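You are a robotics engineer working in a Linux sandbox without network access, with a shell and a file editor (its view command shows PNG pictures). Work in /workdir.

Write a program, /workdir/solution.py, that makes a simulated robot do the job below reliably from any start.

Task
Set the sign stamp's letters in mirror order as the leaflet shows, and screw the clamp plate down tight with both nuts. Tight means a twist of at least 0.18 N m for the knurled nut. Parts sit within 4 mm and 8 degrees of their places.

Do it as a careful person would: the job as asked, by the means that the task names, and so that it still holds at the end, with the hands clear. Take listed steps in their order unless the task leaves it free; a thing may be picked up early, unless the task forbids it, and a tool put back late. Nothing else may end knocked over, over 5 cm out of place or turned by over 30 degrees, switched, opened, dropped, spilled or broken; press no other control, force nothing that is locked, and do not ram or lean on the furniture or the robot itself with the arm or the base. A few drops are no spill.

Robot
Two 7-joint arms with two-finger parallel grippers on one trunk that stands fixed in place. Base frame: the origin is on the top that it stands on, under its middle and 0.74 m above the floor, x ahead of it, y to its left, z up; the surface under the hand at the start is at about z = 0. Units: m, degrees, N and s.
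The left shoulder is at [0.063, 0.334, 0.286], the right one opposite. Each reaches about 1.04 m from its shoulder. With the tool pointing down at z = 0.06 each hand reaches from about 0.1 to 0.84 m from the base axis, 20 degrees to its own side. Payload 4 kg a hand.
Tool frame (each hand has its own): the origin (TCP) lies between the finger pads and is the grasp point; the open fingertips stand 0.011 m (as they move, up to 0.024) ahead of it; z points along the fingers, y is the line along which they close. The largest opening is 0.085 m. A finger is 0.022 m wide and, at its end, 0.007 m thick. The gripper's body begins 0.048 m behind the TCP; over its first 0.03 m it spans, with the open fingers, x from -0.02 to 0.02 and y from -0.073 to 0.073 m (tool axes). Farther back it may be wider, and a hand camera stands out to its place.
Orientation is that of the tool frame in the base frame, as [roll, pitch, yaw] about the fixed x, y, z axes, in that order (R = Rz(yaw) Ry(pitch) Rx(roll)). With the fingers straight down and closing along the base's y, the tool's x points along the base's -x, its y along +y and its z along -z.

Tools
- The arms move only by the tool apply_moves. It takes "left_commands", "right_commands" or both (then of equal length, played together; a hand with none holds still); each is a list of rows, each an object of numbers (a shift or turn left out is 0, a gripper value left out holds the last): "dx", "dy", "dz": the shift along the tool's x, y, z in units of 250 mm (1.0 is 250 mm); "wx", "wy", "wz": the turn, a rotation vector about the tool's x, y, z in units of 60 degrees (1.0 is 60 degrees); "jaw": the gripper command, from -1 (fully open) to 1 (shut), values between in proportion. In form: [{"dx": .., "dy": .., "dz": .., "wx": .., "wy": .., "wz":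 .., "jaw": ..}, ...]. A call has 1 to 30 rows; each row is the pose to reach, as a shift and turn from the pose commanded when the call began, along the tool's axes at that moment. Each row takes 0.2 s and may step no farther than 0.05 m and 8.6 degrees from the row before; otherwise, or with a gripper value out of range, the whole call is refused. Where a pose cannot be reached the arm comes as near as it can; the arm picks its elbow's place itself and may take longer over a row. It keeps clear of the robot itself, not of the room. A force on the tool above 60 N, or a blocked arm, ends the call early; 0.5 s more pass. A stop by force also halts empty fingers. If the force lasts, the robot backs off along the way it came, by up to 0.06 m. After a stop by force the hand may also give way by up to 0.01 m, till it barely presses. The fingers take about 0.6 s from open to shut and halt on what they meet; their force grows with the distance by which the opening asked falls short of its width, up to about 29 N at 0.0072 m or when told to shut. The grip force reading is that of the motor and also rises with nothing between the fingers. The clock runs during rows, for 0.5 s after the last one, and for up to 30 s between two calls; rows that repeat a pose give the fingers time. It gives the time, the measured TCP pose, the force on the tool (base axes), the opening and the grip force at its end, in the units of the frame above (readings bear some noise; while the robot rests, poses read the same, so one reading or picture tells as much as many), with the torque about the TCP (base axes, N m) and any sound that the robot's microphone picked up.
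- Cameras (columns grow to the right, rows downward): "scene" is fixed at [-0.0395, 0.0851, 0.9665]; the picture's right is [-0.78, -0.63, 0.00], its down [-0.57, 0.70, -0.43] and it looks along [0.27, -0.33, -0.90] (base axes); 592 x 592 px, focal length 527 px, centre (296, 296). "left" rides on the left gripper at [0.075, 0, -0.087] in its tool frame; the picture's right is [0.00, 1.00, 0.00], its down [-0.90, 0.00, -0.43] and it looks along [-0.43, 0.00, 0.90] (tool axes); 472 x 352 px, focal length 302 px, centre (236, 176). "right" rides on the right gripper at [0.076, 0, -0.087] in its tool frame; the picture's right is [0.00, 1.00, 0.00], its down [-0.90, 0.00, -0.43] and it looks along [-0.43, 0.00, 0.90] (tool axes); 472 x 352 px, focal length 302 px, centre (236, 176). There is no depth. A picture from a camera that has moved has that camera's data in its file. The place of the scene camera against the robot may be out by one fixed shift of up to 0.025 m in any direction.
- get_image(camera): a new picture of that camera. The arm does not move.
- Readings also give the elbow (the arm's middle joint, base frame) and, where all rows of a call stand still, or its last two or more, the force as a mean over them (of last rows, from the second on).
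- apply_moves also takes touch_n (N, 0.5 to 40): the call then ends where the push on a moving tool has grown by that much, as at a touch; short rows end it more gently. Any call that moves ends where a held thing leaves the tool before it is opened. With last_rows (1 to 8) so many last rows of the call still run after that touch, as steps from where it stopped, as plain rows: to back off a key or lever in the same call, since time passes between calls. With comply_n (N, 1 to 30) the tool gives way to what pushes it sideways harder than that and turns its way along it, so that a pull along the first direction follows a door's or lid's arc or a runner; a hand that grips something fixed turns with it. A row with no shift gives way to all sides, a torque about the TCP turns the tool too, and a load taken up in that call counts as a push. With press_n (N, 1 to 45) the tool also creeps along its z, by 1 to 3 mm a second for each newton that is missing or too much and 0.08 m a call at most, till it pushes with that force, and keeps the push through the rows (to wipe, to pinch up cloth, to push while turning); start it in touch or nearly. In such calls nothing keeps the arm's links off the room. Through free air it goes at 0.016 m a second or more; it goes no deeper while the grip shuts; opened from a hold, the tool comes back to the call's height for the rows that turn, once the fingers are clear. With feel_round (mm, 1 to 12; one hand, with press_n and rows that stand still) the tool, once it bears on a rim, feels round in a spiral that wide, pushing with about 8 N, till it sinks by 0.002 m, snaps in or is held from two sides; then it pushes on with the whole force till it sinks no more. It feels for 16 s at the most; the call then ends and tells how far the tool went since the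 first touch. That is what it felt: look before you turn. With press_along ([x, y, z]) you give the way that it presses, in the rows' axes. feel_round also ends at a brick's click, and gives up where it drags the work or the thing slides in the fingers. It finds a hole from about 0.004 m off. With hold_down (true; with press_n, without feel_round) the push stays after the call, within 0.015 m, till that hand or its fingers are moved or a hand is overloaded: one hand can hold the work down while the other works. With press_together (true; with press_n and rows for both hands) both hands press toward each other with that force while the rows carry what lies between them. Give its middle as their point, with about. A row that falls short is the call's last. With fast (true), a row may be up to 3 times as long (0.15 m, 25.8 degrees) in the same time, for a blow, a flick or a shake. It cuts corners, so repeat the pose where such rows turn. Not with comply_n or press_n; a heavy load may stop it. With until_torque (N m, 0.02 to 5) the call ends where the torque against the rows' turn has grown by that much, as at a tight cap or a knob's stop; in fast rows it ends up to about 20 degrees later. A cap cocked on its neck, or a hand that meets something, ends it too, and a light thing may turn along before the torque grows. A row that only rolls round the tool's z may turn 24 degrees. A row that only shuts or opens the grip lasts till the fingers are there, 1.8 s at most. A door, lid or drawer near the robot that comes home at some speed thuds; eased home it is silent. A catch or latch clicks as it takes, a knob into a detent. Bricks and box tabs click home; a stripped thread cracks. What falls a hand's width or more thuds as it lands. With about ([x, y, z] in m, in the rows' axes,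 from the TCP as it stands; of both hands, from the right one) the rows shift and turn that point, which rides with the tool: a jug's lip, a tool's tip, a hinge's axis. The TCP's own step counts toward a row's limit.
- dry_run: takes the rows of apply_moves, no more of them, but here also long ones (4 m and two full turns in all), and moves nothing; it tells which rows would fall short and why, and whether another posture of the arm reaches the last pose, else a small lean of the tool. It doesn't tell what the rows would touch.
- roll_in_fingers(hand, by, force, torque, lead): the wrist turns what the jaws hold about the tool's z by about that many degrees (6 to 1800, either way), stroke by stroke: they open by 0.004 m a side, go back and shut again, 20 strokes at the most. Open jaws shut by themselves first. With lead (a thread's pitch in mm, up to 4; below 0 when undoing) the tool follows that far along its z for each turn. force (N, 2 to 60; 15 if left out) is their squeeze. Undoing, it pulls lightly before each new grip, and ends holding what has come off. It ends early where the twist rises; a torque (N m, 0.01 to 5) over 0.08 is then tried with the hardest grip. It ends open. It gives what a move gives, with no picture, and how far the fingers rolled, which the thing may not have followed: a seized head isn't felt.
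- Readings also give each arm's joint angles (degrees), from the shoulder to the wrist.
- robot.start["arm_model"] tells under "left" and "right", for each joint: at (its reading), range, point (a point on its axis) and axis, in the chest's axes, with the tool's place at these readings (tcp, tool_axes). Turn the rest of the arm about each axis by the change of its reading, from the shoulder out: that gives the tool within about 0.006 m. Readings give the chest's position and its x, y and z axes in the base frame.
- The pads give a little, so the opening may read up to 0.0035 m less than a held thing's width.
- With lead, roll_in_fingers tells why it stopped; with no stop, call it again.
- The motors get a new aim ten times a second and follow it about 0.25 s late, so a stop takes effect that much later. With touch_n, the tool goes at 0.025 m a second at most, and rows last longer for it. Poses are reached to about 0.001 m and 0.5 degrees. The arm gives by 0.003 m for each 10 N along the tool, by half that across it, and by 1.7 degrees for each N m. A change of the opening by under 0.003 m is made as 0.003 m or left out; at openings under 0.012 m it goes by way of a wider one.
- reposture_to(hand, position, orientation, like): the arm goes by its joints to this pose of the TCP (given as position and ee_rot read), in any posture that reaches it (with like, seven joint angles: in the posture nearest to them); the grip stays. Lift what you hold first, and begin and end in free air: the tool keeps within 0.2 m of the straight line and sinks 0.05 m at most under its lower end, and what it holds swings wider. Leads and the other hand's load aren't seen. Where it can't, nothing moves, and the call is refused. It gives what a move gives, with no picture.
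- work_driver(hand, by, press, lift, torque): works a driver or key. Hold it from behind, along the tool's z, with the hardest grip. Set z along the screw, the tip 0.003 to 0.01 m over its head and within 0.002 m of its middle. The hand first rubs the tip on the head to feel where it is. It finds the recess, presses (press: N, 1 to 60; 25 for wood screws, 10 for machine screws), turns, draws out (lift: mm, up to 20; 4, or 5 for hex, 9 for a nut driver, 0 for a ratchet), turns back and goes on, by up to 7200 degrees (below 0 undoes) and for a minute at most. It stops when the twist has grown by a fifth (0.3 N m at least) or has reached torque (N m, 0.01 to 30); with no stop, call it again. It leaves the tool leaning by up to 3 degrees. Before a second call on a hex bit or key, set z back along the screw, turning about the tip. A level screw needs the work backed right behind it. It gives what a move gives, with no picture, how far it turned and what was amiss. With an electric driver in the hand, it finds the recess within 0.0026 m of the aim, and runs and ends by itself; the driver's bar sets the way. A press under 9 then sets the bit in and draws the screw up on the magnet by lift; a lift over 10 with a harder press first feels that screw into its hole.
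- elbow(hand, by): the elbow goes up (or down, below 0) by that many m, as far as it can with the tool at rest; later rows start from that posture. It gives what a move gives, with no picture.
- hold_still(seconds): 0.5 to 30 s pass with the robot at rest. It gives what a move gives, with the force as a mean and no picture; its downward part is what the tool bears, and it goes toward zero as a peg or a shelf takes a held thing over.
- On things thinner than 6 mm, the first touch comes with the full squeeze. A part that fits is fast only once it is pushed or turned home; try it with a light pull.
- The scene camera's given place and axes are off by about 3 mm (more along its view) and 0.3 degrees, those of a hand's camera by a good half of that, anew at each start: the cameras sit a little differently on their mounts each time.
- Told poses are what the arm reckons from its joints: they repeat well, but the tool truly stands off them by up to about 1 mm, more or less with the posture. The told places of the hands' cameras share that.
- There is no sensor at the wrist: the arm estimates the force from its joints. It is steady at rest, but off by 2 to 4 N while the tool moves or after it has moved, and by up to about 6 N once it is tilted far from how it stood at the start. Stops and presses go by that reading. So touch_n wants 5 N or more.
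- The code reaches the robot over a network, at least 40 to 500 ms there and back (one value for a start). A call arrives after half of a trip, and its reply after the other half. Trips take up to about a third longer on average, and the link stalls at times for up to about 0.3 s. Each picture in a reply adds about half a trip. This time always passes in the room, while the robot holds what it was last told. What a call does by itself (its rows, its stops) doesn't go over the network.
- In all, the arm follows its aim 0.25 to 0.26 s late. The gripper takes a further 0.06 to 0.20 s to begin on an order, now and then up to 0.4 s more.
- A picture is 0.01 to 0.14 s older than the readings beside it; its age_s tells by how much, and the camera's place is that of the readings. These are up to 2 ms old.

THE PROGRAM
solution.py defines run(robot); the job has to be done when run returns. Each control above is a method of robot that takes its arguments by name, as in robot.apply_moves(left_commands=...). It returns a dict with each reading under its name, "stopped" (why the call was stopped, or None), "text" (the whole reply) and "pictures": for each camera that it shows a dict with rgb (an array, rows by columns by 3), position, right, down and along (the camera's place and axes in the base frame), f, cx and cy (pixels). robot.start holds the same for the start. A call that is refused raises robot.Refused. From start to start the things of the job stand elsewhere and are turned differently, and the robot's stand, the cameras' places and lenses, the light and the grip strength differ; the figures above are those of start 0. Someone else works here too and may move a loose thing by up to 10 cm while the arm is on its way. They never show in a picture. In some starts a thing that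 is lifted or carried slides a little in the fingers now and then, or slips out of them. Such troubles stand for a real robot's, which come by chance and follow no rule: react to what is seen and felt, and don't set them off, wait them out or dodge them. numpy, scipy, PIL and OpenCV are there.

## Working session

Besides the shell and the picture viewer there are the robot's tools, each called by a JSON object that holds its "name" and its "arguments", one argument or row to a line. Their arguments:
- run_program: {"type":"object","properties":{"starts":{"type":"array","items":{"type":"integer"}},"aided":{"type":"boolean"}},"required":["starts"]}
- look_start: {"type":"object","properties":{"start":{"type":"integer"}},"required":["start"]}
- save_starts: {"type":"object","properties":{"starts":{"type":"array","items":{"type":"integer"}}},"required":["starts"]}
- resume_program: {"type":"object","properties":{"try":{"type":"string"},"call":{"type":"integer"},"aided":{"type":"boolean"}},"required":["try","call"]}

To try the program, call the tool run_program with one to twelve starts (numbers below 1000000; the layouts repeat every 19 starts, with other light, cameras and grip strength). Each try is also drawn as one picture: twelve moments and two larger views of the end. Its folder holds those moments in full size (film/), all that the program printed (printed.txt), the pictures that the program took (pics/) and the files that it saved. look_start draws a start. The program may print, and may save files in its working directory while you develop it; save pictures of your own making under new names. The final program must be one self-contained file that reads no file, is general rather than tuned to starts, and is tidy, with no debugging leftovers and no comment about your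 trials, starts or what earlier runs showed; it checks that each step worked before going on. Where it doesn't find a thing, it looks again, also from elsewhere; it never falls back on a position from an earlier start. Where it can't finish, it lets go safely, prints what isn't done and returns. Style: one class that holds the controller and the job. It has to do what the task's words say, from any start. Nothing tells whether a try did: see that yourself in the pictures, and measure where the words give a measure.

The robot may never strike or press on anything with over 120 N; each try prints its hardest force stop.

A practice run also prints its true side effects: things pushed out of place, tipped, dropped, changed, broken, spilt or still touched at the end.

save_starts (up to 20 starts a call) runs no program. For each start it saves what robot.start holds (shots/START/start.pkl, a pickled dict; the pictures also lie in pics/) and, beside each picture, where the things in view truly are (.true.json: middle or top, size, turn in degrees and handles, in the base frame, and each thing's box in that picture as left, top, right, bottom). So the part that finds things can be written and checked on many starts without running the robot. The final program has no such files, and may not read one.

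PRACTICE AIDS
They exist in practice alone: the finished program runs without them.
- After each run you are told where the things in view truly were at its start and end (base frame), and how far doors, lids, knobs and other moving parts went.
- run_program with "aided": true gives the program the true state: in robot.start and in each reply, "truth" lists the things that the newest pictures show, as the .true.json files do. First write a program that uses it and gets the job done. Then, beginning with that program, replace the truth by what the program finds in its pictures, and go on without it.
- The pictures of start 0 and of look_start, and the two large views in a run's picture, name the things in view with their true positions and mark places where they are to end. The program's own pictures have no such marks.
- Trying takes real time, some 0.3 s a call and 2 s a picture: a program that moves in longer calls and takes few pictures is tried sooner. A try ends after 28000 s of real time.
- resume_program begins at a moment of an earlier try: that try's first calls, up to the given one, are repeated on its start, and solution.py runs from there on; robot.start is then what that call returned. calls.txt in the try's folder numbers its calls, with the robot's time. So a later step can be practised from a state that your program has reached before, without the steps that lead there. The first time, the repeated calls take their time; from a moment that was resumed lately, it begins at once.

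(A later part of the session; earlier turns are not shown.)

```bash
cd /workdir && cat src/10_control.py src/20_plan.py
```

```text
class SignStamp:
    """Drives both arms, finds the parts with the hand cameras and does the job."""

    def __init__(self, robot):
        self.robot = robot
        self.state, self.calls = robot.start, 0
        self.random, self.numbers = np.random.default_rng(0), itertools.count()
        self.aim = {hand: self.tool(hand) for hand in SIDE}  # the poses last commanded, from which rows count
        self.doubt = {hand: 1.0 for hand in SIDE}  # the share of the next miss that is put down to an error in the aim
        self.mount = {hand: np.eye(4) for hand in SIDE}  # from each camera's told pose to its true one
        self.table_tint = {}
        self.outlines, self.bank = {}, None
        self.things = []  # each has a kind, a pose and a state: loose, stray (lying anyhow), held, set (in a slot), fixed or gone
        self.bed = self.plate = self.leaflet = None
        self.slots = list(self.places())
        self.held = {hand: None for hand in SIDE}
        self.spill = None  # where a thing went missing, till that place has been looked at
        self.wary = False  # whether a thing has ever gone missing, so that parts may lie anyhow
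        self.unchecked = False  # whether the bed is due for an inspection
        self.seen_free = np.zeros(MAP_SHAPE, bool)
        self.explained = np.zeros(MAP_SHAPE[:2], bool)
        self.roomy = [shoulder[:2] + point for shoulder in SHOULDER.values() for point in circle(0.08, 8)]
        self.clutter = None
        self.parked, self.calibrated = set(), set()
        self.barred = []  # hovers that turned out to be of no use
        self.misses = []  # places at which a thing could not be taken
        self.latest = None  # the picture taken since the last move, if any

    # ---------------------------------------------------------------- control

    def call(self, control, **arguments):
        self.calls += 1
        if self.calls == MOST_CALLS:
            raise RuntimeError("too much went wrong")
        return getattr(self.robot, control)(**arguments)

    def tool(self, hand):
        pose = shift(*self.state[hand + "_position"])
        pose[:3, :3] = Rotation.from_euler("xyz", self.state[hand + "_ee_rot"], degrees=True).as_matrix()
        return pose

    def opening(self, hand):
        return self.state[hand + "_gripper_width"]

    def rows(self, hand, poses):
        """Tool poses as the robot's rows, with turns that run on smoothly past half a circle."""
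        steps = to_vector(inv(self.aim[hand]) @ np.asarray(poses))
        for before, spin in zip(steps[:, 3:], steps[1:, 3:]):
            other_way = spin * (1 - 360 / max(norm(spin), 1e-6))
            if norm(other_way - before) < norm(spin - before):
                spin[:] = other_way
        steps /= [0.25] * 3 + [60] * 3
        return [dict(zip(("dx", "dy", "dz", "wx", "wy", "wz"), step.tolist())) for step in steps]

    def play(self, hand, poses, opening=None, **options):
        """Runs the tool through poses; gives the reason if it did not get to the last."""
        self.parked.discard(hand)
        self.latest = None
        for first in range(0, len(poses), 30):
            part = poses[first:first + 30]
            rows = self.rows(hand, part)
            if opening is not None:
                rows = [dict(row, jaw=float(np.clip(1 - 2 * opening / FULL_OPENING, -1, 1))) for row in rows]
            self.state = self.call("apply_moves", **{hand + "_commands": rows}, **options)
            reason = self.state["stopped"] or next((key for key in self.state if "out of reach" in key), None)
            self.note_aim(hand, part[-1], reason or "press_n" in options, not options and not np.allclose(part[0], part[-1]))
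            if reason:
                return reason
        return None

    def note_aim(self, hand, goal, astray, in_air):
        """Keeps the commanded pose after a move. It is taken from the readings after a stop, and drawn towards them in free air."""
        miss, share = to_vector(inv(goal) @ self.tool(hand)), 0.0
        if astray or norm(miss[:3]) > 0.006 or norm(miss[3:]) > 3:
            share = self.doubt[hand] = 1.0
        elif in_air:
            share, self.doubt[hand] = self.doubt[hand], max(self.doubt[hand] / 2, 0.3)
        self.aim[hand] = goal @ from_vector(miss * share)

    @staticmethod
    def line(start, goal, stride):
        vector = to_vector(inv(start) @ goal)
        count = int(max(norm(vector[:3]) / stride, norm(vector[3:]) / 7)) + 1
        return np.array([start @ from_vector(vector * (k + 1) / count) for k in range(count)])

    def straight(self, hand, goal, stride=0.025, **options):
        return self.play(hand, self.line(self.aim[hand], goal, stride), **options)

    def lift(self, hand, height, **options):
        return self.straight(hand, shift(z=height) @ self.aim[hand], **options)

    def set_jaw(self, hand, opening):
        self.play(hand, [self.aim[hand]], opening)

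    def can_follow(self, hand, poses):
        """Asks the robot whether its arm gets through these poses."""
        picks = np.unique(np.linspace(0, len(poses) - 1, 30).round().astype(int))
        try:
            reply = self.call("dry_run", **{hand + "_commands": self.rows(hand, np.asarray(poses)[picks])})
        except self.robot.Refused:
            return False
        return not any("fall short" in key for key in reply)

    def reposture(self, hand, pose):
        """Goes by the joints to a pose where the tool stands already, with the elbow straight up."""
        orientation = Rotation.from_matrix(pose[:3, :3]).as_euler("xyz", degrees=True)
        try:
            self.state = self.call("reposture_to", hand=hand, position=pose[:3, 3].tolist(), orientation=orientation.tolist(),
                                   like=self.joints_for(hand, pose).tolist())
        except self.robot.Refused:
            return False
        self.note_aim(hand, pose, True, False)
        return not self.state["stopped"]

    def raise_elbow(self, hand, allowed):
        """Puts the elbow up again if it has strayed sideways by more than allowed."""
        bearing = self.to_polar(hand, self.tool(hand))[0]
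        if abs((self.state[hand + "_elbow"] - SHOULDER[hand]) @ turn("z", bearing)[:3, 1]) > allowed:
            with contextlib.suppress(self.robot.Refused):
                self.state = self.call("elbow", hand=hand, by=0.3)

    # ---------------------------------------------------------------- reach and clearance

    @staticmethod
    def joints_for(hand, pose):
        """The joint angles that give a tool pose with the elbow straight up."""
        mirror = np.diag([1, SIDE[hand], 1, 1])
        pose = mirror @ pose @ mirror
        x, y, z = pose[:3, 3] - WRIST_TO_TCP * pose[:3, 2] - SHOULDER["left"]
        bend = np.arccos(np.clip((x * x + y * y + z * z - UPPER_ARM ** 2 - FOREARM ** 2) / (2 * UPPER_ARM * FOREARM), -1, 1))
        pitch = np.arctan2(np.hypot(x, y), z) - np.arctan2(FOREARM * np.sin(bend), UPPER_ARM + FOREARM * np.cos(bend))
        swing, pitch, bend = np.degrees([np.arctan2(y, x), pitch, bend])
        wrist = turn("y", -pitch - bend) @ turn("z", -swing) @ pose @ turn("z", 180)
        twist = (np.degrees(np.arctan2(wrist[1, 2], wrist[0, 2])) + 90) % 180 - 90
        wrist = turn("z", -twist) @ wrist
        nod, roll = np.degrees([np.arctan2(wrist[0, 2], wrist[2, 2]), np.arctan2(wrist[1, 0], wrist[1, 1])])
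        return np.array([-swing, pitch, 0, bend, twist, nod, roll])

    @staticmethod
    def to_polar(hand, pose):
        """A tool pose as the wrist's bearing and distance from the arm's base, the height, the roll and two leans."""
        x, y, _ = pose[:3, 3] - WRIST_TO_TCP * pose[:3, 2] - SHOULDER[hand]
        bearing = np.degrees(np.arctan2(y, x))
        local = turn("z", -bearing) @ pose @ DOWN
        axis = np.cross([0, 0, 1], local[:3, 2])
        lean = axis / max(norm(axis), 1e-9) * lean_of(local)
        roll = yaw_of(from_vector(np.r_[0, 0, 0, -lean]) @ local)
        return np.array([bearing, np.hypot(x, y), pose[2, 3], roll, lean[0], lean[1]])

    @staticmethod
    def from_polar(hand, polar):
        bearing, radius, height, roll = np.moveaxis(np.atleast_2d(polar)[:, :4], 1, 0)
        lean = np.tile(np.eye(4), (len(roll), 1, 1))
        lean[:, :3, :3] = Rotation.from_rotvec(np.radians(np.c_[np.atleast_2d(polar)[:, 4:], 0 * roll])).as_matrix()
        swing = turn("z", bearing)
        poses = swing @ lean @ turn("z", roll) @ DOWN
        poses[:, :3, 3] = SHOULDER[hand] + radius[:, None] * swing[:, :3, 0] + WRIST_TO_TCP * poses[:, :3, 2]
        poses[:, 2, 3] = height
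        return poses

    @staticmethod
    def in_reach(hand, poses):
        distance = norm(poses[:, :3, 3] - WRIST_TO_TCP * poses[:, :3, 2] - SHOULDER[hand], axis=1)
        return bool(np.all((distance > WRIST_REACH[0]) & (distance < WRIST_REACH[1])))

    def attainable(self, hand, poses):
        """Whether the arm's joints allow a short straight move through these poses."""
        if not self.in_reach(hand, poses):
            return False
        joints = self.joints_for(hand, poses[-1])
        return abs(joints[0]) < 170 and abs(joints[5]) < 112 and abs(self.to_polar(hand, poses[-1])[3]) < ROLL_RANGE

    @staticmethod
    def fingertip(opening):
        """How far the fingertips stand ahead of the TCP."""
        return 0.011 + np.sqrt(0.057 ** 2 - (min(opening, FULL_OPENING) / 2 - 0.0046) ** 2) - 0.043

    def lowest_finger(self, pose, opening):
        """The height of the fingers' lowest corner at a tool pose."""
        return carry(pose, np.c_[oblong(0.022, opening + 0.014), np.full(4, self.fingertip(opening))])[:, 2].min()

    def hand_balls(self, opening):
        """Balls (x, y, z, radius) in the tool frame that together cover the hand."""
        tip, inner = self.fingertip(opening), opening / 2
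        balls = [(0, 0, -0.066, 0.024), (0, 0, -0.1, 0.04), (0, 0, -0.13, 0.042), (0.05, 0, -0.115, 0.018), (0.079, 0, -0.1, 0.023)]
        balls += [(0, 0, z, 0.048) for z in (-0.17, -0.21, -0.25, -0.29)]
        balls += [(0.056, y, -0.17, 0.027) for y in (-0.026, 0, 0.026)]
        for side in (-1, 1):
            balls += [(x, side * (inner + 0.0035), tip - 0.004, 0.004) for x in (-0.007, 0, 0.007)]
            balls += [(x, side * (inner + 0.005), tip - z, 0.006) for x in (-0.005, 0.005) for z in (0.013, 0.024)]
            balls += [(x, side * (inner + 0.009), tip - 0.037, 0.01) for x in (-0.005, 0.005)]
            balls += [(x, side * (inner + 0.018), tip - 0.055, 0.014) for x in (-0.006, 0.006)]
            balls += [(0, side * (0.4 * inner + 0.04), -0.062, 0.016), (0, side * 0.052, -0.088, 0.016)]
        return np.array(balls)

    @staticmethod
    def load_balls(kind, grip):
        if kind == "stamp":
            balls = [(x, y, 0.005, 0.006) for x in (-0.005, 0.005) for y in (-0.01, 0.01)] + [(0, 0, z, 0.013) for z in (0.015, 0.026)]
        elif kind == "nut":
            balls = [(0.008 * np.cos(a), 0.008 * np.sin(a), 0.005, 0.005) for a in np.arange(6) * np.pi / 3]
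        else:
            balls = [(x, y, 0.008, 0.008) for x in np.linspace(-0.108, 0.108, 12) for y in (-0.033, -0.011, 0.011, 0.033)]
        balls = np.array(balls)
        return np.c_[carry(grip, balls[:, :3]), balls[:, 3]]

    def pose_of(self, thing):
        if thing.state == "held":
            return self.tool(thing.hand) @ thing.grip
        return self.bed.pose @ thing.slot.place if thing.state == "set" else thing.pose

    def solids(self, things):
        return [(self.pose_of(thing) @ pose, half) for thing in things for pose, half in SOLIDS[thing.kind]]

    def opaque(self, things):
        return [(self.pose_of(thing) @ pose, half) for thing in things for pose, half in OPAQUE[thing.kind]]

    def rods(self, hand, moving):
        """The mast, both arm bases and the other arm, as rods with round ends; for a later move, only a parked arm counts."""
        rods = list(MAST_RODS)
        for shoulder in SHOULDER.values():
            rods += [(shoulder * [1, 1, 0], shoulder, 0.054), (shoulder - [0, 0, 0.02], shoulder, 0.08)]
        other = self.other(hand)
        if moving or other in self.parked:
            pose, elbow = self.tool(other), self.state[other + "_elbow"]
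            wrist = pose[:3, 3] - WRIST_TO_TCP * pose[:3, 2]
            rods += [(SHOULDER[other], elbow, 0.065), (elbow, wrist, 0.065), (wrist, pose[:3, 3] - 0.06 * pose[:3, 2], 0.095)]
        return rods

    @staticmethod
    def other(hand):
        return "left" if hand == "right" else "right"

    def gaps(self, hand, poses, balls, ignore=(), moving=False):
        """For each tool pose, the least gap between the balls and everything known to stand about.

        The small balls, of fingertips and loads, may come down to the table. Unrecognised clutter is known only by
        a generous hull, so a slight overlap with it still counts as a small gap.
        """
        points, radii = carry(np.asarray(poses), balls[:, :3]), balls[:, 3]
        low, high = points.min(axis=(0, 1)) - 0.09, points.max(axis=(0, 1)) + 0.09
        gap = np.minimum(points[..., 2] - radii + 0.012 * (radii < 0.0135), 0.04)
        about = [thing for thing in self.things if thing.state not in ("held", "gone") and not any(thing is one for one in ignore)]
        for pose, half in self.solids(about) + [MAST_BOX]:
            if norm(np.clip(pose[:3, 3], low, high) - pose[:3, 3]) < norm(half):
                beyond = abs((points - pose[:3, 3]) @ pose[:3, :3]) - half
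                gap = np.minimum(gap, norm(np.maximum(beyond, 0), axis=-1) + np.minimum(beyond.max(axis=-1), 0) - radii)
        for start, end, radius in self.rods(hand, moving):
            offset, axis = points - start, np.subtract(end, start)
            along = np.clip(offset @ axis / (axis @ axis), 0, 1)
            gap = np.minimum(gap, norm(offset - along[..., None] * axis, axis=-1) - radius - radii)
        if self.clutter is not None:
            cells = np.moveaxis((points - MAP_CORNER) / MAP_CELL - 0.5, -1, 0)
            free = ndimage.map_coordinates(self.clutter, cells, order=1, mode="nearest") - radii
            gap = np.minimum(gap, np.maximum(free, 0.003 + 0.06 * free))
        return gap.min(axis=1)

    # ---------------------------------------------------------------- travel

    def sweep(self, hand, stops):
        """Poses, one a row, that swing about the arm's base through stops in polar form."""
        poses = []
        for start, end in zip(stops, stops[1:]):
            probe = self.from_polar(hand, np.linspace(start, end, 9))
            steps = to_vector(inv(probe[:-1]) @ probe[1:])
            count = int(8 * max(norm(steps[:, :3], axis=1).max() / 0.044, norm(steps[:, 3:], axis=1).max() / 8.0)) + 1
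            poses.extend(self.from_polar(hand, np.linspace(start, end, count + 1)[1:]))
        return np.array(poses)

    def routes(self, hand, goal, opening):
        """Ways to the goal that keep the hand and its load clear, the shorter and safer first."""
        here, load = self.tool(hand), self.held[hand]
        start, end = self.to_polar(hand, here), self.to_polar(hand, goal)
        wound = -SIDE[hand] * self.state[hand + "_joint angles"][6]
        if abs(start[3]) > 140 and abs(wound) > 60 and start[3] * wound < 0:
            start[3] += 360 * np.sign(wound)
        balls = np.vstack([self.hand_balls(width) for width in {self.opening(hand), opening or self.opening(hand)}]
                          + ([self.load_balls(load.kind, load.grip)] if load else []))
        ends = self.gaps(hand, [here, goal], balls, moving=True) - 0.002
        detours = [[start, end]]
        for size in np.linspace(0.15, 1, 90):
            vias = np.array([start, end]) + np.sort(self.random.uniform(-0.6, 0.6, 2)).clip(0)[::-1, None] * np.array([end - start, start - end])
            vias += size * self.random.uniform(-1, 1, (2, 6)) * [18, 0.14, 0, 50, 0, 0]
            vias[:, 2] += size * self.random.uniform(0, 0.25)
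            vias[:, 3] = vias[:, 3].clip(-ROLL_RANGE, ROLL_RANGE)
            vias[:, 4:] *= self.random.uniform(1 - size, 1)
            detours.append([start, *vias, end])
        tight = []
        for stops in detours:
            poses = self.sweep(hand, stops)
            if self.in_reach(hand, poses[len(poses) // 8:]):
                probes = np.concatenate([poses, (poses + np.concatenate([[here], poses[:-1]])) / 2])
                gaps = self.gaps(hand, probes, balls, moving=True)
                wanted = [gap + 0.1 * norm(probes[:, :3, 3] - pose[:3, 3], axis=1) for gap, pose in zip(ends, (here, goal))]
                lack = (np.min(wanted, axis=0).clip(max=0.011) - gaps).max()
                if lack <= 0:
                    yield poses
                elif gaps.min() > min(0.001, *ends):
                    tight.append((lack, poses))
        yield from (poses for _, poses in sorted(tight, key=lambda way: way[0]))

    def cramped(self, hand):
        """Whether a straying elbow might meet the wall behind the leaflet."""
        return self.leaflet is None or WALL_BEHIND - carry(inv(self.leaflet.pose), [SHOULDER[hand]])[0, 1] < UPPER_ARM + 0.03

    def travel(self, hand, goal, opening=None, onward=None):
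        """Takes the hand through free air to the goal, provided that it could go straight on from there to onward."""
        if self.other(hand) not in self.parked:
            self.park(self.other(hand))
        return self.fly(hand, goal, opening, onward)

    def fly(self, hand, goal, opening=None, onward=None):
        wound = onward is not None and abs(self.state[hand + "_joint angles"][2]) > 80
        poses = None if wound else self.route(hand, goal, opening, onward)
        if poses is None:
            load = self.held[hand]
            self.unwind(hand)
            if load and not self.holds(hand):
                return False
            poses = self.route(hand, goal, opening, onward)
        return poses is not None and self.follow(hand, poses, opening)

    def route(self, hand, goal, opening=None, onward=None):
        """A clear way to the goal that the arm can follow, if there is one."""
        self.raise_elbow(hand, 0.06 if self.cramped(hand) else 0.2)
        for poses in itertools.islice(self.routes(hand, goal, opening), 2):
            if self.can_follow(hand, poses if onward is None else [*poses, onward]):
                return poses
        return None

    def follow(self, hand, poses, opening=None):
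        """Runs along a route leg by leg, and puts the elbow up again between the legs."""
        allowed, leg = (0.06, 7) if self.cramped(hand) else (0.2, 29)
        for first in range(0, len(poses), leg):
            if self.play(hand, [*poses[first:first + leg], poses[first:first + leg][-1]], opening):
                return False
            self.raise_elbow(hand, allowed)
        return True

    def high_poses(self, hand, bearings, radii):
        """The few roomiest of these poses in the high air, the earlier named first."""
        roll, balls = np.clip(self.to_polar(hand, self.tool(hand))[3], -100, 100), self.hand_balls(FULL_OPENING)
        poses = [self.from_polar(hand, [bearing, radius, CRUISE, spin, 0, 0])[0]
                 for bearing in bearings for radius in radii for spin in (roll, 0, 100, -100)]
        return sorted(poses, key=lambda pose: -min(self.gaps(hand, [pose], balls)[0], 0.02))[:6]

    def unwind(self, hand):
        """Takes the hand to where the upper arm stands upright; there the shoulder can turn back without moving the rest."""
        bearing = self.to_polar(hand, self.tool(hand))[0]
        for pose in self.high_poses(hand, bearing + np.array([0, 25, -25, 50, -50]), [UPRIGHT]):
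            poses = self.route(hand, pose)
            if poses is not None:
                if self.follow(hand, poses):
                    self.raise_elbow(hand, 0.02)
                    self.reposture(hand, pose)
                return

    def park(self, hand):
        """Stands a hand high on its own side, out of the other's way."""
        for pose in self.high_poses(hand, SIDE[hand] * np.array([45, 70, 100, 15, -15]), [UPRIGHT, 0.17]):
            if self.fly(hand, pose):
                break
        self.parked.add(hand)
```

```bash
cd /workdir && cat src/40_grasp.py
```

```text
    # ---------------------------------------------------------------- taking things and putting them down

    @staticmethod
    def grip(height, spin, aside=0.0):
        """An upright thing's pose in the tool frame when the middle of the pads lies at this height on it."""
        return inv(shift(aside, 0, height) @ turn("z", spin) @ DOWN @ shift(z=-PAD))

    def fitting_grips(self, thing):
        """The grips in which a thing can go to its place on the bed."""
        if thing.kind == "nut":
            return [self.grip(NUT_GRIP, spin) for spin in range(0, 360, 30)]
        if thing.kind == "stamp":
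            return [self.grip(0.029, spin, aside=0.004) for spin in (0, 180)]
        return [self.grip(0.001 * (thing.pose[2, 3] < 0.004), spin) for spin in (0, 180)]

    def any_grips(self, thing):
        """Grips on a part however it lies: along a level axis, leaning or not, with the fingers clear of its floor.

        The plate is gripped at both edges, or at one edge and through the farther window.
        """
        kind, pose = thing.kind, thing.pose
        if kind == "plate":
            for along, across, spin in itertools.product((0, 0.02, -0.02), (0, BAR_GRIP, -BAR_GRIP), (0, 180)):
                yield self.grip(0.001, spin, along) @ shift(y=across)
            return
        floor = pose[2, 3] - self.settled(kind, pose)[2, 3]
        clearances = (0.0015, 0.008) if kind == "stamp" and floor > 0.005 else (0.0015,)
        stances = [(lean, 0) for lean in (0, 20, -20, 35, -35, 48, -48)] + [(0, 0.004), (0, -0.004)]
        for (axis, height), side, (lean, aside) in itertools.product(AXES[kind], (1, -1), stances):
            across, over_foot = side * pose[:3, :3] @ axis, kind == "stamp" and axis[1] and pose[2, 2] < -0.3
            if abs(across[2]) < 0.5 and not over_foot:
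                ahead, tool = unit(across * across[2] - [0, 0, 1]), shift(*pose[:3, 3] + height * pose[:3, 2])
                tool[:3, :3] = np.c_[np.cross(across, ahead), across, ahead]
                tool = tool @ turn("y", lean) @ shift(aside, 0, -PAD)
                lowest = self.lowest_finger(tool, self.width(kind, inv(tool) @ pose))
                for rise in {max(floor + clearance - lowest, 0) for clearance in clearances}:
                    yield inv(shift(*ahead * rise / ahead[2]) @ tool) @ pose

    @staticmethod
    def width(kind, grip):
        """How wide a thing is between the pads."""
        if kind == "stamp":
            return (STAMP_WIDTH, STAMP_DEPTH, STAMP_TOP)[abs(grip[1, :3]).argmax()]
        return PLATE_WIDTH - 2 * abs(grip[1, 3]) if kind == "plate" else 2 * NUT_RADIUS - 0.001

    @staticmethod
    def awry(kind, pose):
        """How many quarter turns a part lies from upright; a nut has no upside."""
        return round(min(lean_of(pose), 180 - lean_of(pose) if kind == "nut" else 180) / 90)

    def resting(self, kind, grip):
        """The most upright lie in which a part in this grip can be put down, high enough for the fingers to clear the table."""
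        lies = [turn("x", angle) for angle in (0, 180, 90, -90)] + [turn("y", angle) for angle in (90, -90)]
        lie = self.settled(kind, min(lies, key=lambda lie: (max(lean_of(lie @ inv(grip) @ DOWN), 54), self.awry(kind, lie))))
        return shift(z=max(0.001 - self.lowest_finger(lie @ inv(grip), self.width(kind, grip)), 0)) @ lie

    def room(self, hand, pose, back, balls, ignore):
        """The least gap on a straight move between a tool pose and another; negative if the arm cannot make it."""
        poses = self.line(back, pose, 0.012)
        return self.gaps(hand, poses, balls, ignore).min() if self.attainable(hand, np.array([back, *poses])) else -1.0

    def ways(self, thing, slot=None):
        """The ways of taking a thing, each with its cost; with a slot, only those that get it there."""
        kind, on_bed = thing.kind, [self.bed, *self.known(state=("set",))]
        flips = (0, 180) if slot and thing.glyph in SAME_UPSIDE_DOWN else (0,)
        grips = self.fitting_grips(thing) if slot else self.any_grips(thing)
        ignore = [thing, *self.known("rest", ("fixed",))] if kind == "plate" else [thing]
        for hand, flip, grip in itertools.product(sorted(self.calibrated), flips, grips):
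            grasp = thing.pose @ turn("z", flip) @ inv(grip)
            hover, width = grasp @ shift(z=-HOVER[kind]), self.width(kind, grip)
            if any(hand == barred[0] and self.alike(hover, barred[1]) for barred in self.barred):
                continue
            opening = min(width + 0.014, FULL_OPENING)
            balls = self.hand_balls(opening)
            deepest = shift(z=0.003 * (kind == "plate")) @ grasp  # the fingertips may touch what the plate lies on
            gap = self.room(hand, deepest, hover, balls, ignore)
            if gap > 0:  # the shut fingers must not catch a neighbour, nor the hover lie among clutter
                gap = min(gap, self.gaps(hand, [deepest], self.hand_balls(width - 0.002), ignore)[0] + 0.001)
                gap *= self.gaps(hand, [hover], balls, ignore)[0] > 0.002
            if slot and kind != "nut" and gap > 0:
                goal = self.bed.pose @ slot.place @ inv(grip)
                gap = min(gap, self.room(hand, goal, shift(z=0.07) @ goal, balls, [thing, *on_bed]))
            if gap > (0.002 if slot and kind != "plate" else 0.0):
                step, awry = to_vector(inv(self.tool(hand)) @ hover), self.awry(kind, self.resting(kind, grip))
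                cost = norm(step[:3]) + norm(step[3:]) / 600 + 0.3 * (hand in self.parked) + 0.1 * self.cramped(hand)
                cost += 20 * abs(grip[0, 3]) * (kind == "plate")
                cost += lean_of(grasp @ DOWN) / 100 + 0.3 * (grasp[2, 0] < -0.1) + 100 * max(0.008 - gap, 0) + 1.5 * awry
                strain = max(self.to_polar(hand, grasp)[1] - 0.6, 0)
                cost += 10 * strain + 2 * (kind == "nut" and self.cramped(hand)) - 1.2 * self.in_view(hand, thing, hover)
                yield SimpleNamespace(thing=thing, hand=hand, grip=grip, flip=flip, grasp=grasp, hover=hover,
                                      opening=opening, awry=awry, strain=strain, direct=slot is not None, cost=cost)

    @staticmethod
    def alike(first, second):
        step = to_vector(inv(first) @ second)
        return norm(step[:3]) < 0.012 and norm(step[3:]) < 16

    def in_view(self, hand, thing, hover):
        """Whether the hand stands at this hover and has just seen the thing from there."""
        return self.latest is not None and thing.seen_in == self.latest.number and self.alike(self.tool(hand), hover)

    def holds(self, hand):
        """Whether the hand still has its load; a lost one is struck off, to be sought again."""
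        load = self.held[hand]
        if load is not None and abs(self.opening(hand) - self.width(load.kind, load.grip)) > 0.006:
            self.forget(load)
            self.held[hand] = None
        return self.held[hand] is not None

    def take(self, way):
        """Goes down from the hover, shuts the fingers on the thing and comes back with it."""
        hand, thing = way.hand, way.thing
        self.straight(hand, way.grasp @ shift(z=-0.04), opening=way.opening)
        self.straight(hand, way.grasp, stride=0.004, touch_n=TOUCH + 2)
        if norm(self.tool(hand)[:3, 3] - way.grasp[:3, 3]) < 0.004:
            thing.grip = way.grip.copy()
            thing.grip[[0, 2], 3] = (inv(self.tool(hand)) @ thing.pose)[[0, 2], 3]
            self.set_jaw(hand, 0.0)
            thing.state, thing.hand, self.held[hand] = "held", hand, thing
            if self.holds(hand):
                self.lift(hand, 0.012, stride=0.006)
            else:
                self.set_jaw(hand, way.opening)
        else:
            self.forget(thing)
        self.straight(hand, way.hover, stride=0.015)
        return self.holds(hand)

    def go_for(self, things, slot=None):
        """Goes to look at the handiest of these things, or takes it if it is in view; gives the way once it is taken."""
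        ways = [way for thing in things for way in self.ways(thing, slot)] or [way for thing in things for way in self.ways(thing)]
        way = min(ways, key=lambda way: way.cost, default=None)
        if way is None:
            self.barred = []
            self.misses.append(things[0].pose)
            self.nudge(things[0])
            return None
        if self.in_view(way.hand, way.thing, way.hover):
            if self.take(way):
                self.barred = []
                return way
            self.misses.append(way.thing.pose)
        elif self.travel(way.hand, way.hover, way.opening, way.grasp):
            if self.observe(way.hand).number == way.thing.seen_in:
                return None
            self.misses.append(way.thing.pose)
            self.forget(way.thing)
        self.barred.append((way.hand, way.hover))
        return None

    def pushes(self, thing):
        """Level pushes with the shut fingertips that would take a thing to where it can be gripped, each with its cost."""
        pose, middle, balls = thing.pose, self.middle(thing.kind, thing.pose), self.hand_balls(0.0)
        for ahead in np.c_[circle(1, 12), np.zeros(12)]:
            thing.pose = shift(*0.05 * ahead) @ pose
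            costs = [way.cost for way in self.ways(thing)]
            thing.pose, track = pose, self.line(shift(*middle), shift(*middle + 0.05 * ahead), 0.01)
            for hand, lean, roll in itertools.product(sorted(self.calibrated), (0, 25, 45), (0, 90, -90, 170)) if costs else ():
                tool = flat(*middle[:2], self.to_polar(hand, shift(*middle) @ DOWN)[0]) @ turn("y", lean) @ turn("z", roll)
                tool = tool @ DOWN @ shift(z=-self.fingertip(0.0))
                tool = shift(z=0.003 - self.lowest_finger(tool, 0.0)) @ tool
                start, end = shift(*-0.04 * ahead) @ tool, shift(*0.025 * ahead) @ tool
                gap = min(self.room(hand, start, shift(z=0.06) @ start, balls, ()), self.room(hand, end, start, balls, [thing]),
                          self.gaps(hand, track, np.array([(0, 0, 0, 0.011)]), [thing]).min())
                if gap > 0.002:
                    yield SimpleNamespace(hand=hand, start=start, end=end, cost=min(costs) + lean / 100 + 100 * max(0.008 - gap, 0))

    def nudge(self, thing):
        """Takes another look at a thing that cannot be gripped, and pushes it a little way over the table."""
        seen = any(self.observe(hand).number == thing.seen_in for hand in itertools.islice(self.overlook(thing.pose), 3))
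        if seen and thing.kind != "plate" and thing.pose[2, 3] < self.settled(thing.kind, thing.pose)[2, 3] + 0.005:
            for push in sorted(self.pushes(thing), key=lambda push: push.cost)[:4]:
                if self.travel(push.hand, shift(z=0.06) @ push.start, 0.0, push.start):
                    if not self.straight(push.hand, push.start, stride=0.004, touch_n=TOUCH):
                        self.straight(push.hand, push.end, stride=0.004, touch_n=TOUCH + 2)
                    self.lift(push.hand, 0.06, stride=0.015)
                    break
        self.forget(thing)

    def measure_grip(self, view, hand):
        """Finds from a picture how the load really sits in the fingers, where it may have slid or swung."""
        load, tool = self.held[hand], self.tool(hand)
        closing, pads = abs(load.grip[1, :3]), shift(z=PAD)
        slid, swung = (np.r_[0.002 - 0.0015 * closing, 0.3 + swing * closing] for swing in (0.2, 3))
        pose, support, _ = self.fit([view], load, tool @ load.grip, slid, (6, 4, 2.5, 1.5))
        moves = itertools.product((0, -0.005, 0.005), (0, 0.005, 0.01, -0.005, -0.01), (0, -10, 10, -22, 22))
        for x, z, swing in moves if support < 0.7 else [(0, 0, 0)]:
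            guess = tool @ pads @ shift(x, 0, z) @ turn("y", swing) @ inv(pads) @ load.grip
            other, its_support, _ = self.fit([view], load, guess, swung, (8, 5, 3, 2, 1.5))
            if its_support > support + 0.05:
                pose, support = other, its_support
        if support > 0.45:
            load.grip = inv(tool) @ pose
        return support > 0.45

    def lower(self, hand, pose, beyond=0.001):
        """Lowers the load to a pose till it touches; gives how far above the pose it stayed."""
        goal = pose @ inv(self.held[hand].grip)
        self.straight(hand, shift(z=-beyond) @ goal, stride=0.003, touch_n=TOUCH)
        return self.tool(hand)[2, 3] - goal[2, 3]

    def let_go(self, hand, play=0.007):
        """Opens the fingers a little and backs away along them."""
        load = self.held[hand]
        load.pose, load.state, self.held[hand] = self.pose_of(load), "loose", None
        self.set_jaw(hand, min(self.width(load.kind, load.grip) + play, FULL_OPENING))
        start = self.tool(hand)
        self.straight(hand, start @ shift(z=-0.03), stride=0.008)
        self.straight(hand, start @ shift(z=-HOVER[load.kind]))

    def serves(self, thing, slot):
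        """Whether a thing could be taken on with ease from where it lies: to its slot, or at least to a more upright lie."""
        awry = self.awry(thing.kind, thing.pose)
        return any(way.awry < max(awry, 1) and not way.strain for way in self.ways(thing, None if awry else slot))

    def clear_spots(self, hand, slot):
        """Poses for the load on the bare table, nearest first, from which it could be taken on."""
        load, here = self.held[hand], self.tool(hand)
        balls = np.vstack([self.hand_balls(self.width(load.kind, load.grip) + 0.014), self.load_balls(load.kind, load.grip)])
        lie, across = self.resting(load.kind, load.grip), turn("z", 90)
        lie = turn("z", yaw_of(here @ across) - yaw_of(lie @ inv(load.grip) @ across)) @ lie
        bare = ndimage.binary_erosion(self.seen_free[..., 0], np.ones((7, 7) if load.kind != "plate" else (13, 13)))
        spots = MAP_POINTS[::2, ::2, 0][bare[::2, ::2]] * [1, 1, 0]
        for spot in spots[np.argsort(norm(spots - here[:3, 3], axis=1) + 0.5 * norm(spots - self.bed.pose[:3, 3], axis=1))]:
            if self.lonely(shift(*spot), 0.07):
                for spin in (0, 45, -45, 90, -90, 180):
                    pose = flat(*spot[:2], spin) @ lie
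                    goal, there = pose @ inv(load.grip), SimpleNamespace(**dict(vars(load), pose=pose, state="loose"))
                    if self.room(hand, goal, goal @ shift(z=-0.06), balls, ()) > 0.007 and self.serves(there, slot):
                        yield pose
                        break

    def lonely(self, pose, distance):
        return all(apart(pose, thing.pose) > distance for thing in self.known(state=("loose", "stray")))

    def put_aside(self, hand, slot=None):
        """Puts the load down on a clear spot of the table, as upright as the grip allows."""
        load = self.held[hand]
        for pose in itertools.islice(self.clear_spots(hand, slot), 6):
            goal = pose @ inv(load.grip)
            arrived = self.travel(hand, shift(z=0.06) @ goal, onward=goal)
            if not self.holds(hand):
                return
            if arrived:
                self.measure_grip(self.observe(hand), hand)
                if self.lonely(pose, 0.06):
                    self.straight(hand, shift(z=0.025) @ pose @ inv(load.grip))
                    self.lower(hand, pose, 0.003)
                    if self.holds(hand):
                        self.let_go(hand, 0.012)
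                        if hasattr(load, "sights") or lean_of(load.pose) > 10 or self.observe(hand).number != load.seen_in:
                            self.forget(load)
                    return
        raise RuntimeError(f"there is no clear spot for a {load.kind}")
```

```bash
cd /workdir && cat src/30_look.py
```

```text
    # ---------------------------------------------------------------- pictures

    def look(self, camera):
        self.latest = self.view_of(camera, self.call("get_image", camera=camera)["pictures"][camera])
        return self.latest

    def view_of(self, camera, picture):
        """A picture with its camera's data and its pixels sorted by colour, judged against the green of the table."""
        told = shift(*picture["position"])
        told[:3, :3] = Rotation.from_matrix(np.transpose([picture["right"], picture["down"], picture["along"]])).as_matrix()
        rgb = np.asarray(picture["rgb"], np.float32)
        red, green, blue = np.moveaxis(np.log(cv2.GaussianBlur(rgb, (0, 0), 0.8) + 4), -1, 0)
        warm, cool = red - green, blue - green
        lit = (green > 4.2) & (np.maximum(red, green) < 5.45)
        self.learn_tint(camera, warm[lit], cool[lit])
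        tint = self.table_tint.get(camera, (0, -0.03, -0.18))
        warm, cool = warm - tint[1], cool - tint[2]
        table = (warm > -0.07) & (warm + 0.4 * abs(cool) < 0.085) & (cool < 0.07) & (green > 3.3)
        light = green - (np.percentile(green[table], 70) if table.mean() > 0.03 else 4.95)
        grey = (cool > 0.045) & (warm < 0.22) & (warm > -0.03)
        r, g, b = np.moveaxis(rgb * np.exp([-tint[1], 0, -tint[2]]).astype(np.float32), -1, 0)
        view = SimpleNamespace(
            number=next(self.numbers), camera=camera, told=told, focal=picture["f"], centre=np.array([picture["cx"], picture["cy"]]), size=rgb.shape[1::-1],
            table=table, bright=grey & (light > -0.38), dark=grey & (light < -0.25),
            paper=(warm > 0.1) & (warm < 0.25) & (cool > -0.09) & (cool < 0.08) & (light > -0.45),
            wood=(warm > 0.13) & (warm < 0.42) & (cool < -0.07) & (cool > -0.48),
            brass=(warm > -0.05) & (warm < 0.75) & (cool < -0.12 - 1.35 * np.clip(warm, 0.05, 0.35)),
            glare=(light > 0.28) & (green > 5.3),
            redness=np.clip((r - 1.3 * g - 0.5 * np.maximum(0.7 * g - b, 0)) / (r + 12), 0, 0.5),
            signal=np.dstack([(r + g + b) / 3, 1.6 * (r - g), 0.9 * (g - b)]), fingers=[])
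        if camera in SIDE:
            view.tool, opening = self.tool(camera), self.opening(camera)
            tip = self.fingertip(opening)
            for side in (-1, 1):
                near = side * opening / 2
                parts = [box((-0.012, 0.012), (near - side * 0.0005, near + side * 0.011), (tip - 0.04, tip + 0.001)),
                         box((-0.016, 0.016), (near + side * 0.003, near + side * 0.024), (tip - 0.06, tip - 0.032)),
                         box((-0.021, 0.021), (near * 0.5 + side * 0.004, side * 0.075), (-0.1, tip - 0.05))]
                view.fingers += [(view.tool @ pose, half) for pose, half in parts]
        return view

    def learn_tint(self, camera, warm, cool):
        """Takes the greenest common colour of a camera's pictures as that of the table."""
        counts = ndimage.uniform_filter(np.histogram2d(warm, cool, 45, [(-0.3, 0.15), (-0.45, 0.0)])[0], 3) * 9
        peaks = np.argwhere((counts == ndimage.maximum_filter(counts, 7)) & (counts > 3000))
        if len(peaks):
            i, j = peaks[0]
            near = (abs(warm + 0.295 - 0.01 * i) < 0.03) & (abs(cool + 0.445 - 0.01 * j) < 0.04)
            found, known = (near.sum(), np.median(warm[near]), np.median(cool[near])), self.table_tint.get(camera)
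            if known is None or found[1] < known[1] - 0.05 or (found[0] > known[0] and found[1] < known[1] + 0.05):
                self.table_tint[camera] = found

    def eye(self, view):
        return view.told @ self.mount.get(view.camera, np.eye(4))

    def project(self, view, points, eye=None):
        eye = self.eye(view) if eye is None else eye
        local = (np.asarray(points) - eye[:3, 3]) @ eye[:3, :3]
        return view.centre + view.focal * local[..., :2] / np.maximum(local[..., 2:], 1e-4)

    def on_level(self, view, pixel, height):
        """Where the ray through a pixel meets a level plane."""
        eye = self.eye(view)
        ray = eye[:3, :3] @ np.r_[(np.asarray(pixel) - view.centre) / view.focal, 1]
        return eye[:3, 3] + ray * (height - eye[2, 3]) / min(ray[2], -1e-3)

    def pixel_size(self, view, point):
        return norm(self.eye(view)[:3, 3] - point) / view.focal

    @staticmethod
    def sample(layer, pixels, smooth=cv2.INTER_LINEAR):
        """The values of a picture layer at rows and columns of pixel places; zero outside it."""
        places = np.clip(pixels - 0.5, -9, 9999).astype(np.float32)
        return cv2.remap(layer.astype(np.float32, copy=False), places[..., 0], places[..., 1], smooth)

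    def in_sight(self, view, points, boxes=(), border=3):
        """Which points lie inside the picture and behind neither the fingers nor these boxes."""
        pixels, eye = self.project(view, points), self.eye(view)[:3, 3]
        seen = np.all((pixels > border) & (pixels < np.subtract(view.size, border)), axis=-1)
        for pose, half in (*view.fingers, *boxes):
            start, ray = (points - pose[:3, 3]) @ pose[:3, :3], (eye - points) @ pose[:3, :3] + 1e-9
            near, far = (1e-4 - half - start) / ray, (half - 1e-4 - start) / ray
            seen &= np.minimum(near, far).max(axis=-1).clip(min=0) >= np.maximum(near, far).min(axis=-1).clip(max=1)
        return seen

    # ---------------------------------------------------------------- fitting a part's edges

    @staticmethod
    def prism(corners, bottom, top, spacing, role="solid"):
        """Points on the edges of an upright prism, whose corners run with the solid on their left.

        A row holds the point, the edge's direction, the normals of the two faces that meet there, the offset to the
        edge across the wall, and a role: 1 for a pocket, whose rim shows only above a wall in sight, 2 for a glyph.
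        """
        corners, up, mark = np.array(corners, float), np.array([0, 0, 1.0]), {"pocket": 1, "glyph": 2}.get(role, 0)
        sides = np.c_[np.roll(corners, -1, axis=0) - corners, np.zeros(len(corners))]
        along = sides / norm(sides, axis=1, keepdims=True)
        outward, rows = np.cross(along, up), []
        for k, corner in enumerate(corners):
            count = max(int(norm(sides[k]) / spacing), 1)
            for point in np.r_[corner, 0] + sides[k] * (np.arange(count)[:, None] + 0.5) / count:
                rows.append(np.r_[point + top * up, along[k], outward[k], up, (bottom - top) * up, mark])
                if role != "rim":
                    rows.append(np.r_[point + bottom * up, along[k], outward[k], -up, (top - bottom) * up, mark])
            if role == "solid" and len(corners) == 4:
                for height in np.arange(bottom + spacing, top - spacing / 2, spacing):
                    rows.append(np.r_[corner, height, up, outward[k], outward[k - 1], 0, 0, 0, mark])
        return np.array(rows)

    def outline(self, kind, glyph=None):
        """The edge points of a kind of part, in its own frame."""
        if (kind, glyph) not in self.outlines:
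            if kind == "stamp":
                foot = self.prism(oblong(STAMP_WIDTH, FOOT_DEPTH), 0, FOOT_TOP, 0.002)
                parts = [foot[(foot[:, 2] < FOOT_TOP) | (abs(foot[:, 1]) > STAMP_DEPTH / 2)]]
                body = self.prism(oblong(STAMP_WIDTH, STAMP_DEPTH), FOOT_TOP, STAMP_BODY, 0.002)
                parts += [body[body[:, 2] > FOOT_TOP]]
                parts += [self.prism(ring, STAMP_BODY, STAMP_TOP, 0.0015, "glyph") for ring in self.glyph_rings(glyph)]
            elif kind == "nut":
                parts = [self.prism(circle(NUT_RADIUS - 0.0003, 36), 0, NUT_THICK, 1),
                         self.prism(circle(NUT_BORE, 24)[::-1], 0, NUT_THICK, 1, "rim")]
            elif kind == "bed":
                parts = [self.prism(oblong(BED_LENGTH, BED_WIDTH), 0, BED_TOP, 0.004)]
                parts += [self.prism(oblong(POCKET_LENGTH, POCKET_WIDTH, y)[::-1], POCKET_FLOOR, BED_TOP, 0.004, "pocket") for y, _ in ROWS]
            else:
                parts = [self.prism(oblong(PLATE_LENGTH, PLATE_WIDTH), 0, PLATE_THICK, 0.004)]
                parts += [self.prism(oblong(WINDOW_LENGTH, WINDOW_WIDTH, y)[::-1], 0, PLATE_THICK, 0.004, "window") for y, _ in ROWS]
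            self.outlines[kind, glyph] = np.vstack(parts)
        return self.outlines[kind, glyph]

    @staticmethod
    def glyph_rings(glyph):
        return [np.array(ring.split(), float).reshape(-1, 2) * 1e-4 for ring in GLYPHS.get(glyph, ())]

    def model(self, thing):
        """A part's edge points and the boxes that may hide them, in its own frame.

        The bed counts with the glyphs set on it. Since stamps can slide along their row, only edges that run along it count.
        """
        edges, boxes = self.outline(thing.kind, thing.glyph), OPAQUE["stamp"] if thing.kind == "stamp" else []
        for part in self.known(state=("set",)) if thing is self.bed else ():
            boxes = boxes + [(part.slot.place @ pose, half) for pose, half in OPAQUE[part.kind]]
            more = self.outline(part.kind, part.glyph)
            edges = np.vstack([edges, more[(more[:, 15] == 2) & (abs(more[:, 3]) > 0.95)][::2] + np.r_[part.slot.place[:3, 3], np.zeros(13)]])
        return edges, boxes

    def match_edges(self, view, edges, pose, reach, boxes):
        """For the edge points in sight: the points, the pixels where the picture shows them, the directions across, and how clearly."""
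        ray = carry(inv(pose), [self.eye(view)[:3, 3]]) - edges[:, :3]
        wall, face = (ray * edges[:, 6:9]).sum(axis=1) > 0, (ray * edges[:, 9:12]).sum(axis=1) > 0
        points, role = carry(pose, edges[:, :3]), edges[:, 15]
        pixels = self.project(view, points)
        along = self.project(view, points + 1e-4 * edges[:, 3:6] @ pose[:3, :3].T) - pixels
        along /= norm(along, axis=1, keepdims=True) + 1e-12
        across = along[:, ::-1] * [-1, 1]
        width = abs(((self.project(view, points + edges[:, 12:15] @ pose[:3, :3].T) - pixels) * across).sum(axis=1))
        plain = ~(wall & (width < 2.5) & (edges[:, 14] != 0))
        keep = np.select([role == 2, role == 1], [wall != face, wall & plain], (wall | face) & plain) & self.in_sight(view, points, boxes)
        pixels, along, across, role = pixels[keep], along[keep], across[keep], role[keep]
        if not keep.any():
            return edges[keep, :3], pixels, across, np.zeros(0)
        steps = np.arange(-reach - 1, reach + 1.01, 0.5)
        places = pixels[:, None] + steps[:, None] * across[:, None]
        profile = sum(self.sample(view.signal, places + k * along[:, None], cv2.INTER_CUBIC) for k in (-0.8, 0, 0.8)) / 3
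        slope = profile[:, 2:] - profile[:, :-2]
        slope = np.where(role[:, None] == 2, norm(slope[..., :2], axis=2), norm(slope, axis=2))
        peaks = (slope[:, 1:-1] >= slope[:, :-2]) & (slope[:, 1:-1] > slope[:, 2:])
        merit = peaks * slope[:, 1:-1] * np.exp(-0.7 * (steps[2:-2] / reach) ** 2)
        best, each = merit.argmax(axis=1) + 1, np.arange(len(pixels))
        before, top, after = slope[each, best - 1], slope[each, best], slope[each, best + 1]
        offset = steps[best + 1] + np.clip(0.25 * (before - after) / np.minimum(before - 2 * top + after, -1e-6), -0.5, 0.5)
        clarity = np.clip((top / (3 + 0.04 * profile[each, best + 1, 0]) - 0.6), 0, 1) * (merit.max(axis=1) > 0)
        return edges[keep, :3], pixels + offset[:, None] * across, across, clarity

    def fit(self, views, thing, guess, spread, reaches=(5, 3, 2, 1.5), others=(), calibrate=False, about=None):
        """Moves a part from a guessed pose, by about spread in each of its six freedoms, till its edges lie on those in the views.

        The freedoms are those of the part's own frame, or of about. With calibrate, the camera's mount is fitted too.
        Gives the pose, the share of edge points that found an edge, and their number.
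        """
        (edges, own_boxes), camera = self.model(thing), views[0].camera
        scale = np.r_[np.maximum(spread, 1e-7), [0.003, 0.003, 0.005, 0.3, 0.3, 0.3] * calibrate]
        mount, guessed = self.mount[camera], np.zeros(len(scale))
        about = guess if about is None else about
        seat = inv(about) @ guess

        def posed(values):
            return about @ from_vector(values[:6] * scale[:6]) @ seat

        def errors(values, matches):
            pose, change = posed(values), from_vector(values[6:] * scale[6:]) if calibrate else None
            return np.concatenate([
                ((self.project(view, carry(pose, points), view.told @ mount @ change if calibrate else None) - pixels) * across).sum(axis=1)
                for view, (points, pixels, across, _) in zip(views, matches)])

        for reach in reaches:
            pose = posed(guessed)
            boxes = [*others, *[(pose @ part, half) for part, half in own_boxes]]
            matches = [self.match_edges(view, edges, pose, reach, boxes) for view in views]
            clarity = np.concatenate([match[3] for match in matches])
            if len(clarity) < 12:
                return guess, 0.0, len(clarity)
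            for tolerance in (0.6 * reach, 0.4 * reach, 0.3 * reach):
                error = errors(guessed, matches)
                slopes = np.array([errors(guessed + step, matches) - error for step in 1e-3 * np.eye(len(scale))]) / 1e-3
                weighted = slopes * clarity / (1 + (error / tolerance) ** 2) ** 2
                guessed -= np.linalg.solve(weighted @ slopes.T + np.eye(len(scale)), weighted @ error + guessed)
            if calibrate:
                self.mount[camera] = mount @ from_vector(guessed[6:] * scale[6:])
        return posed(guessed), float(np.mean(clarity * (abs(errors(guessed, matches)) < 1))), len(clarity)
```

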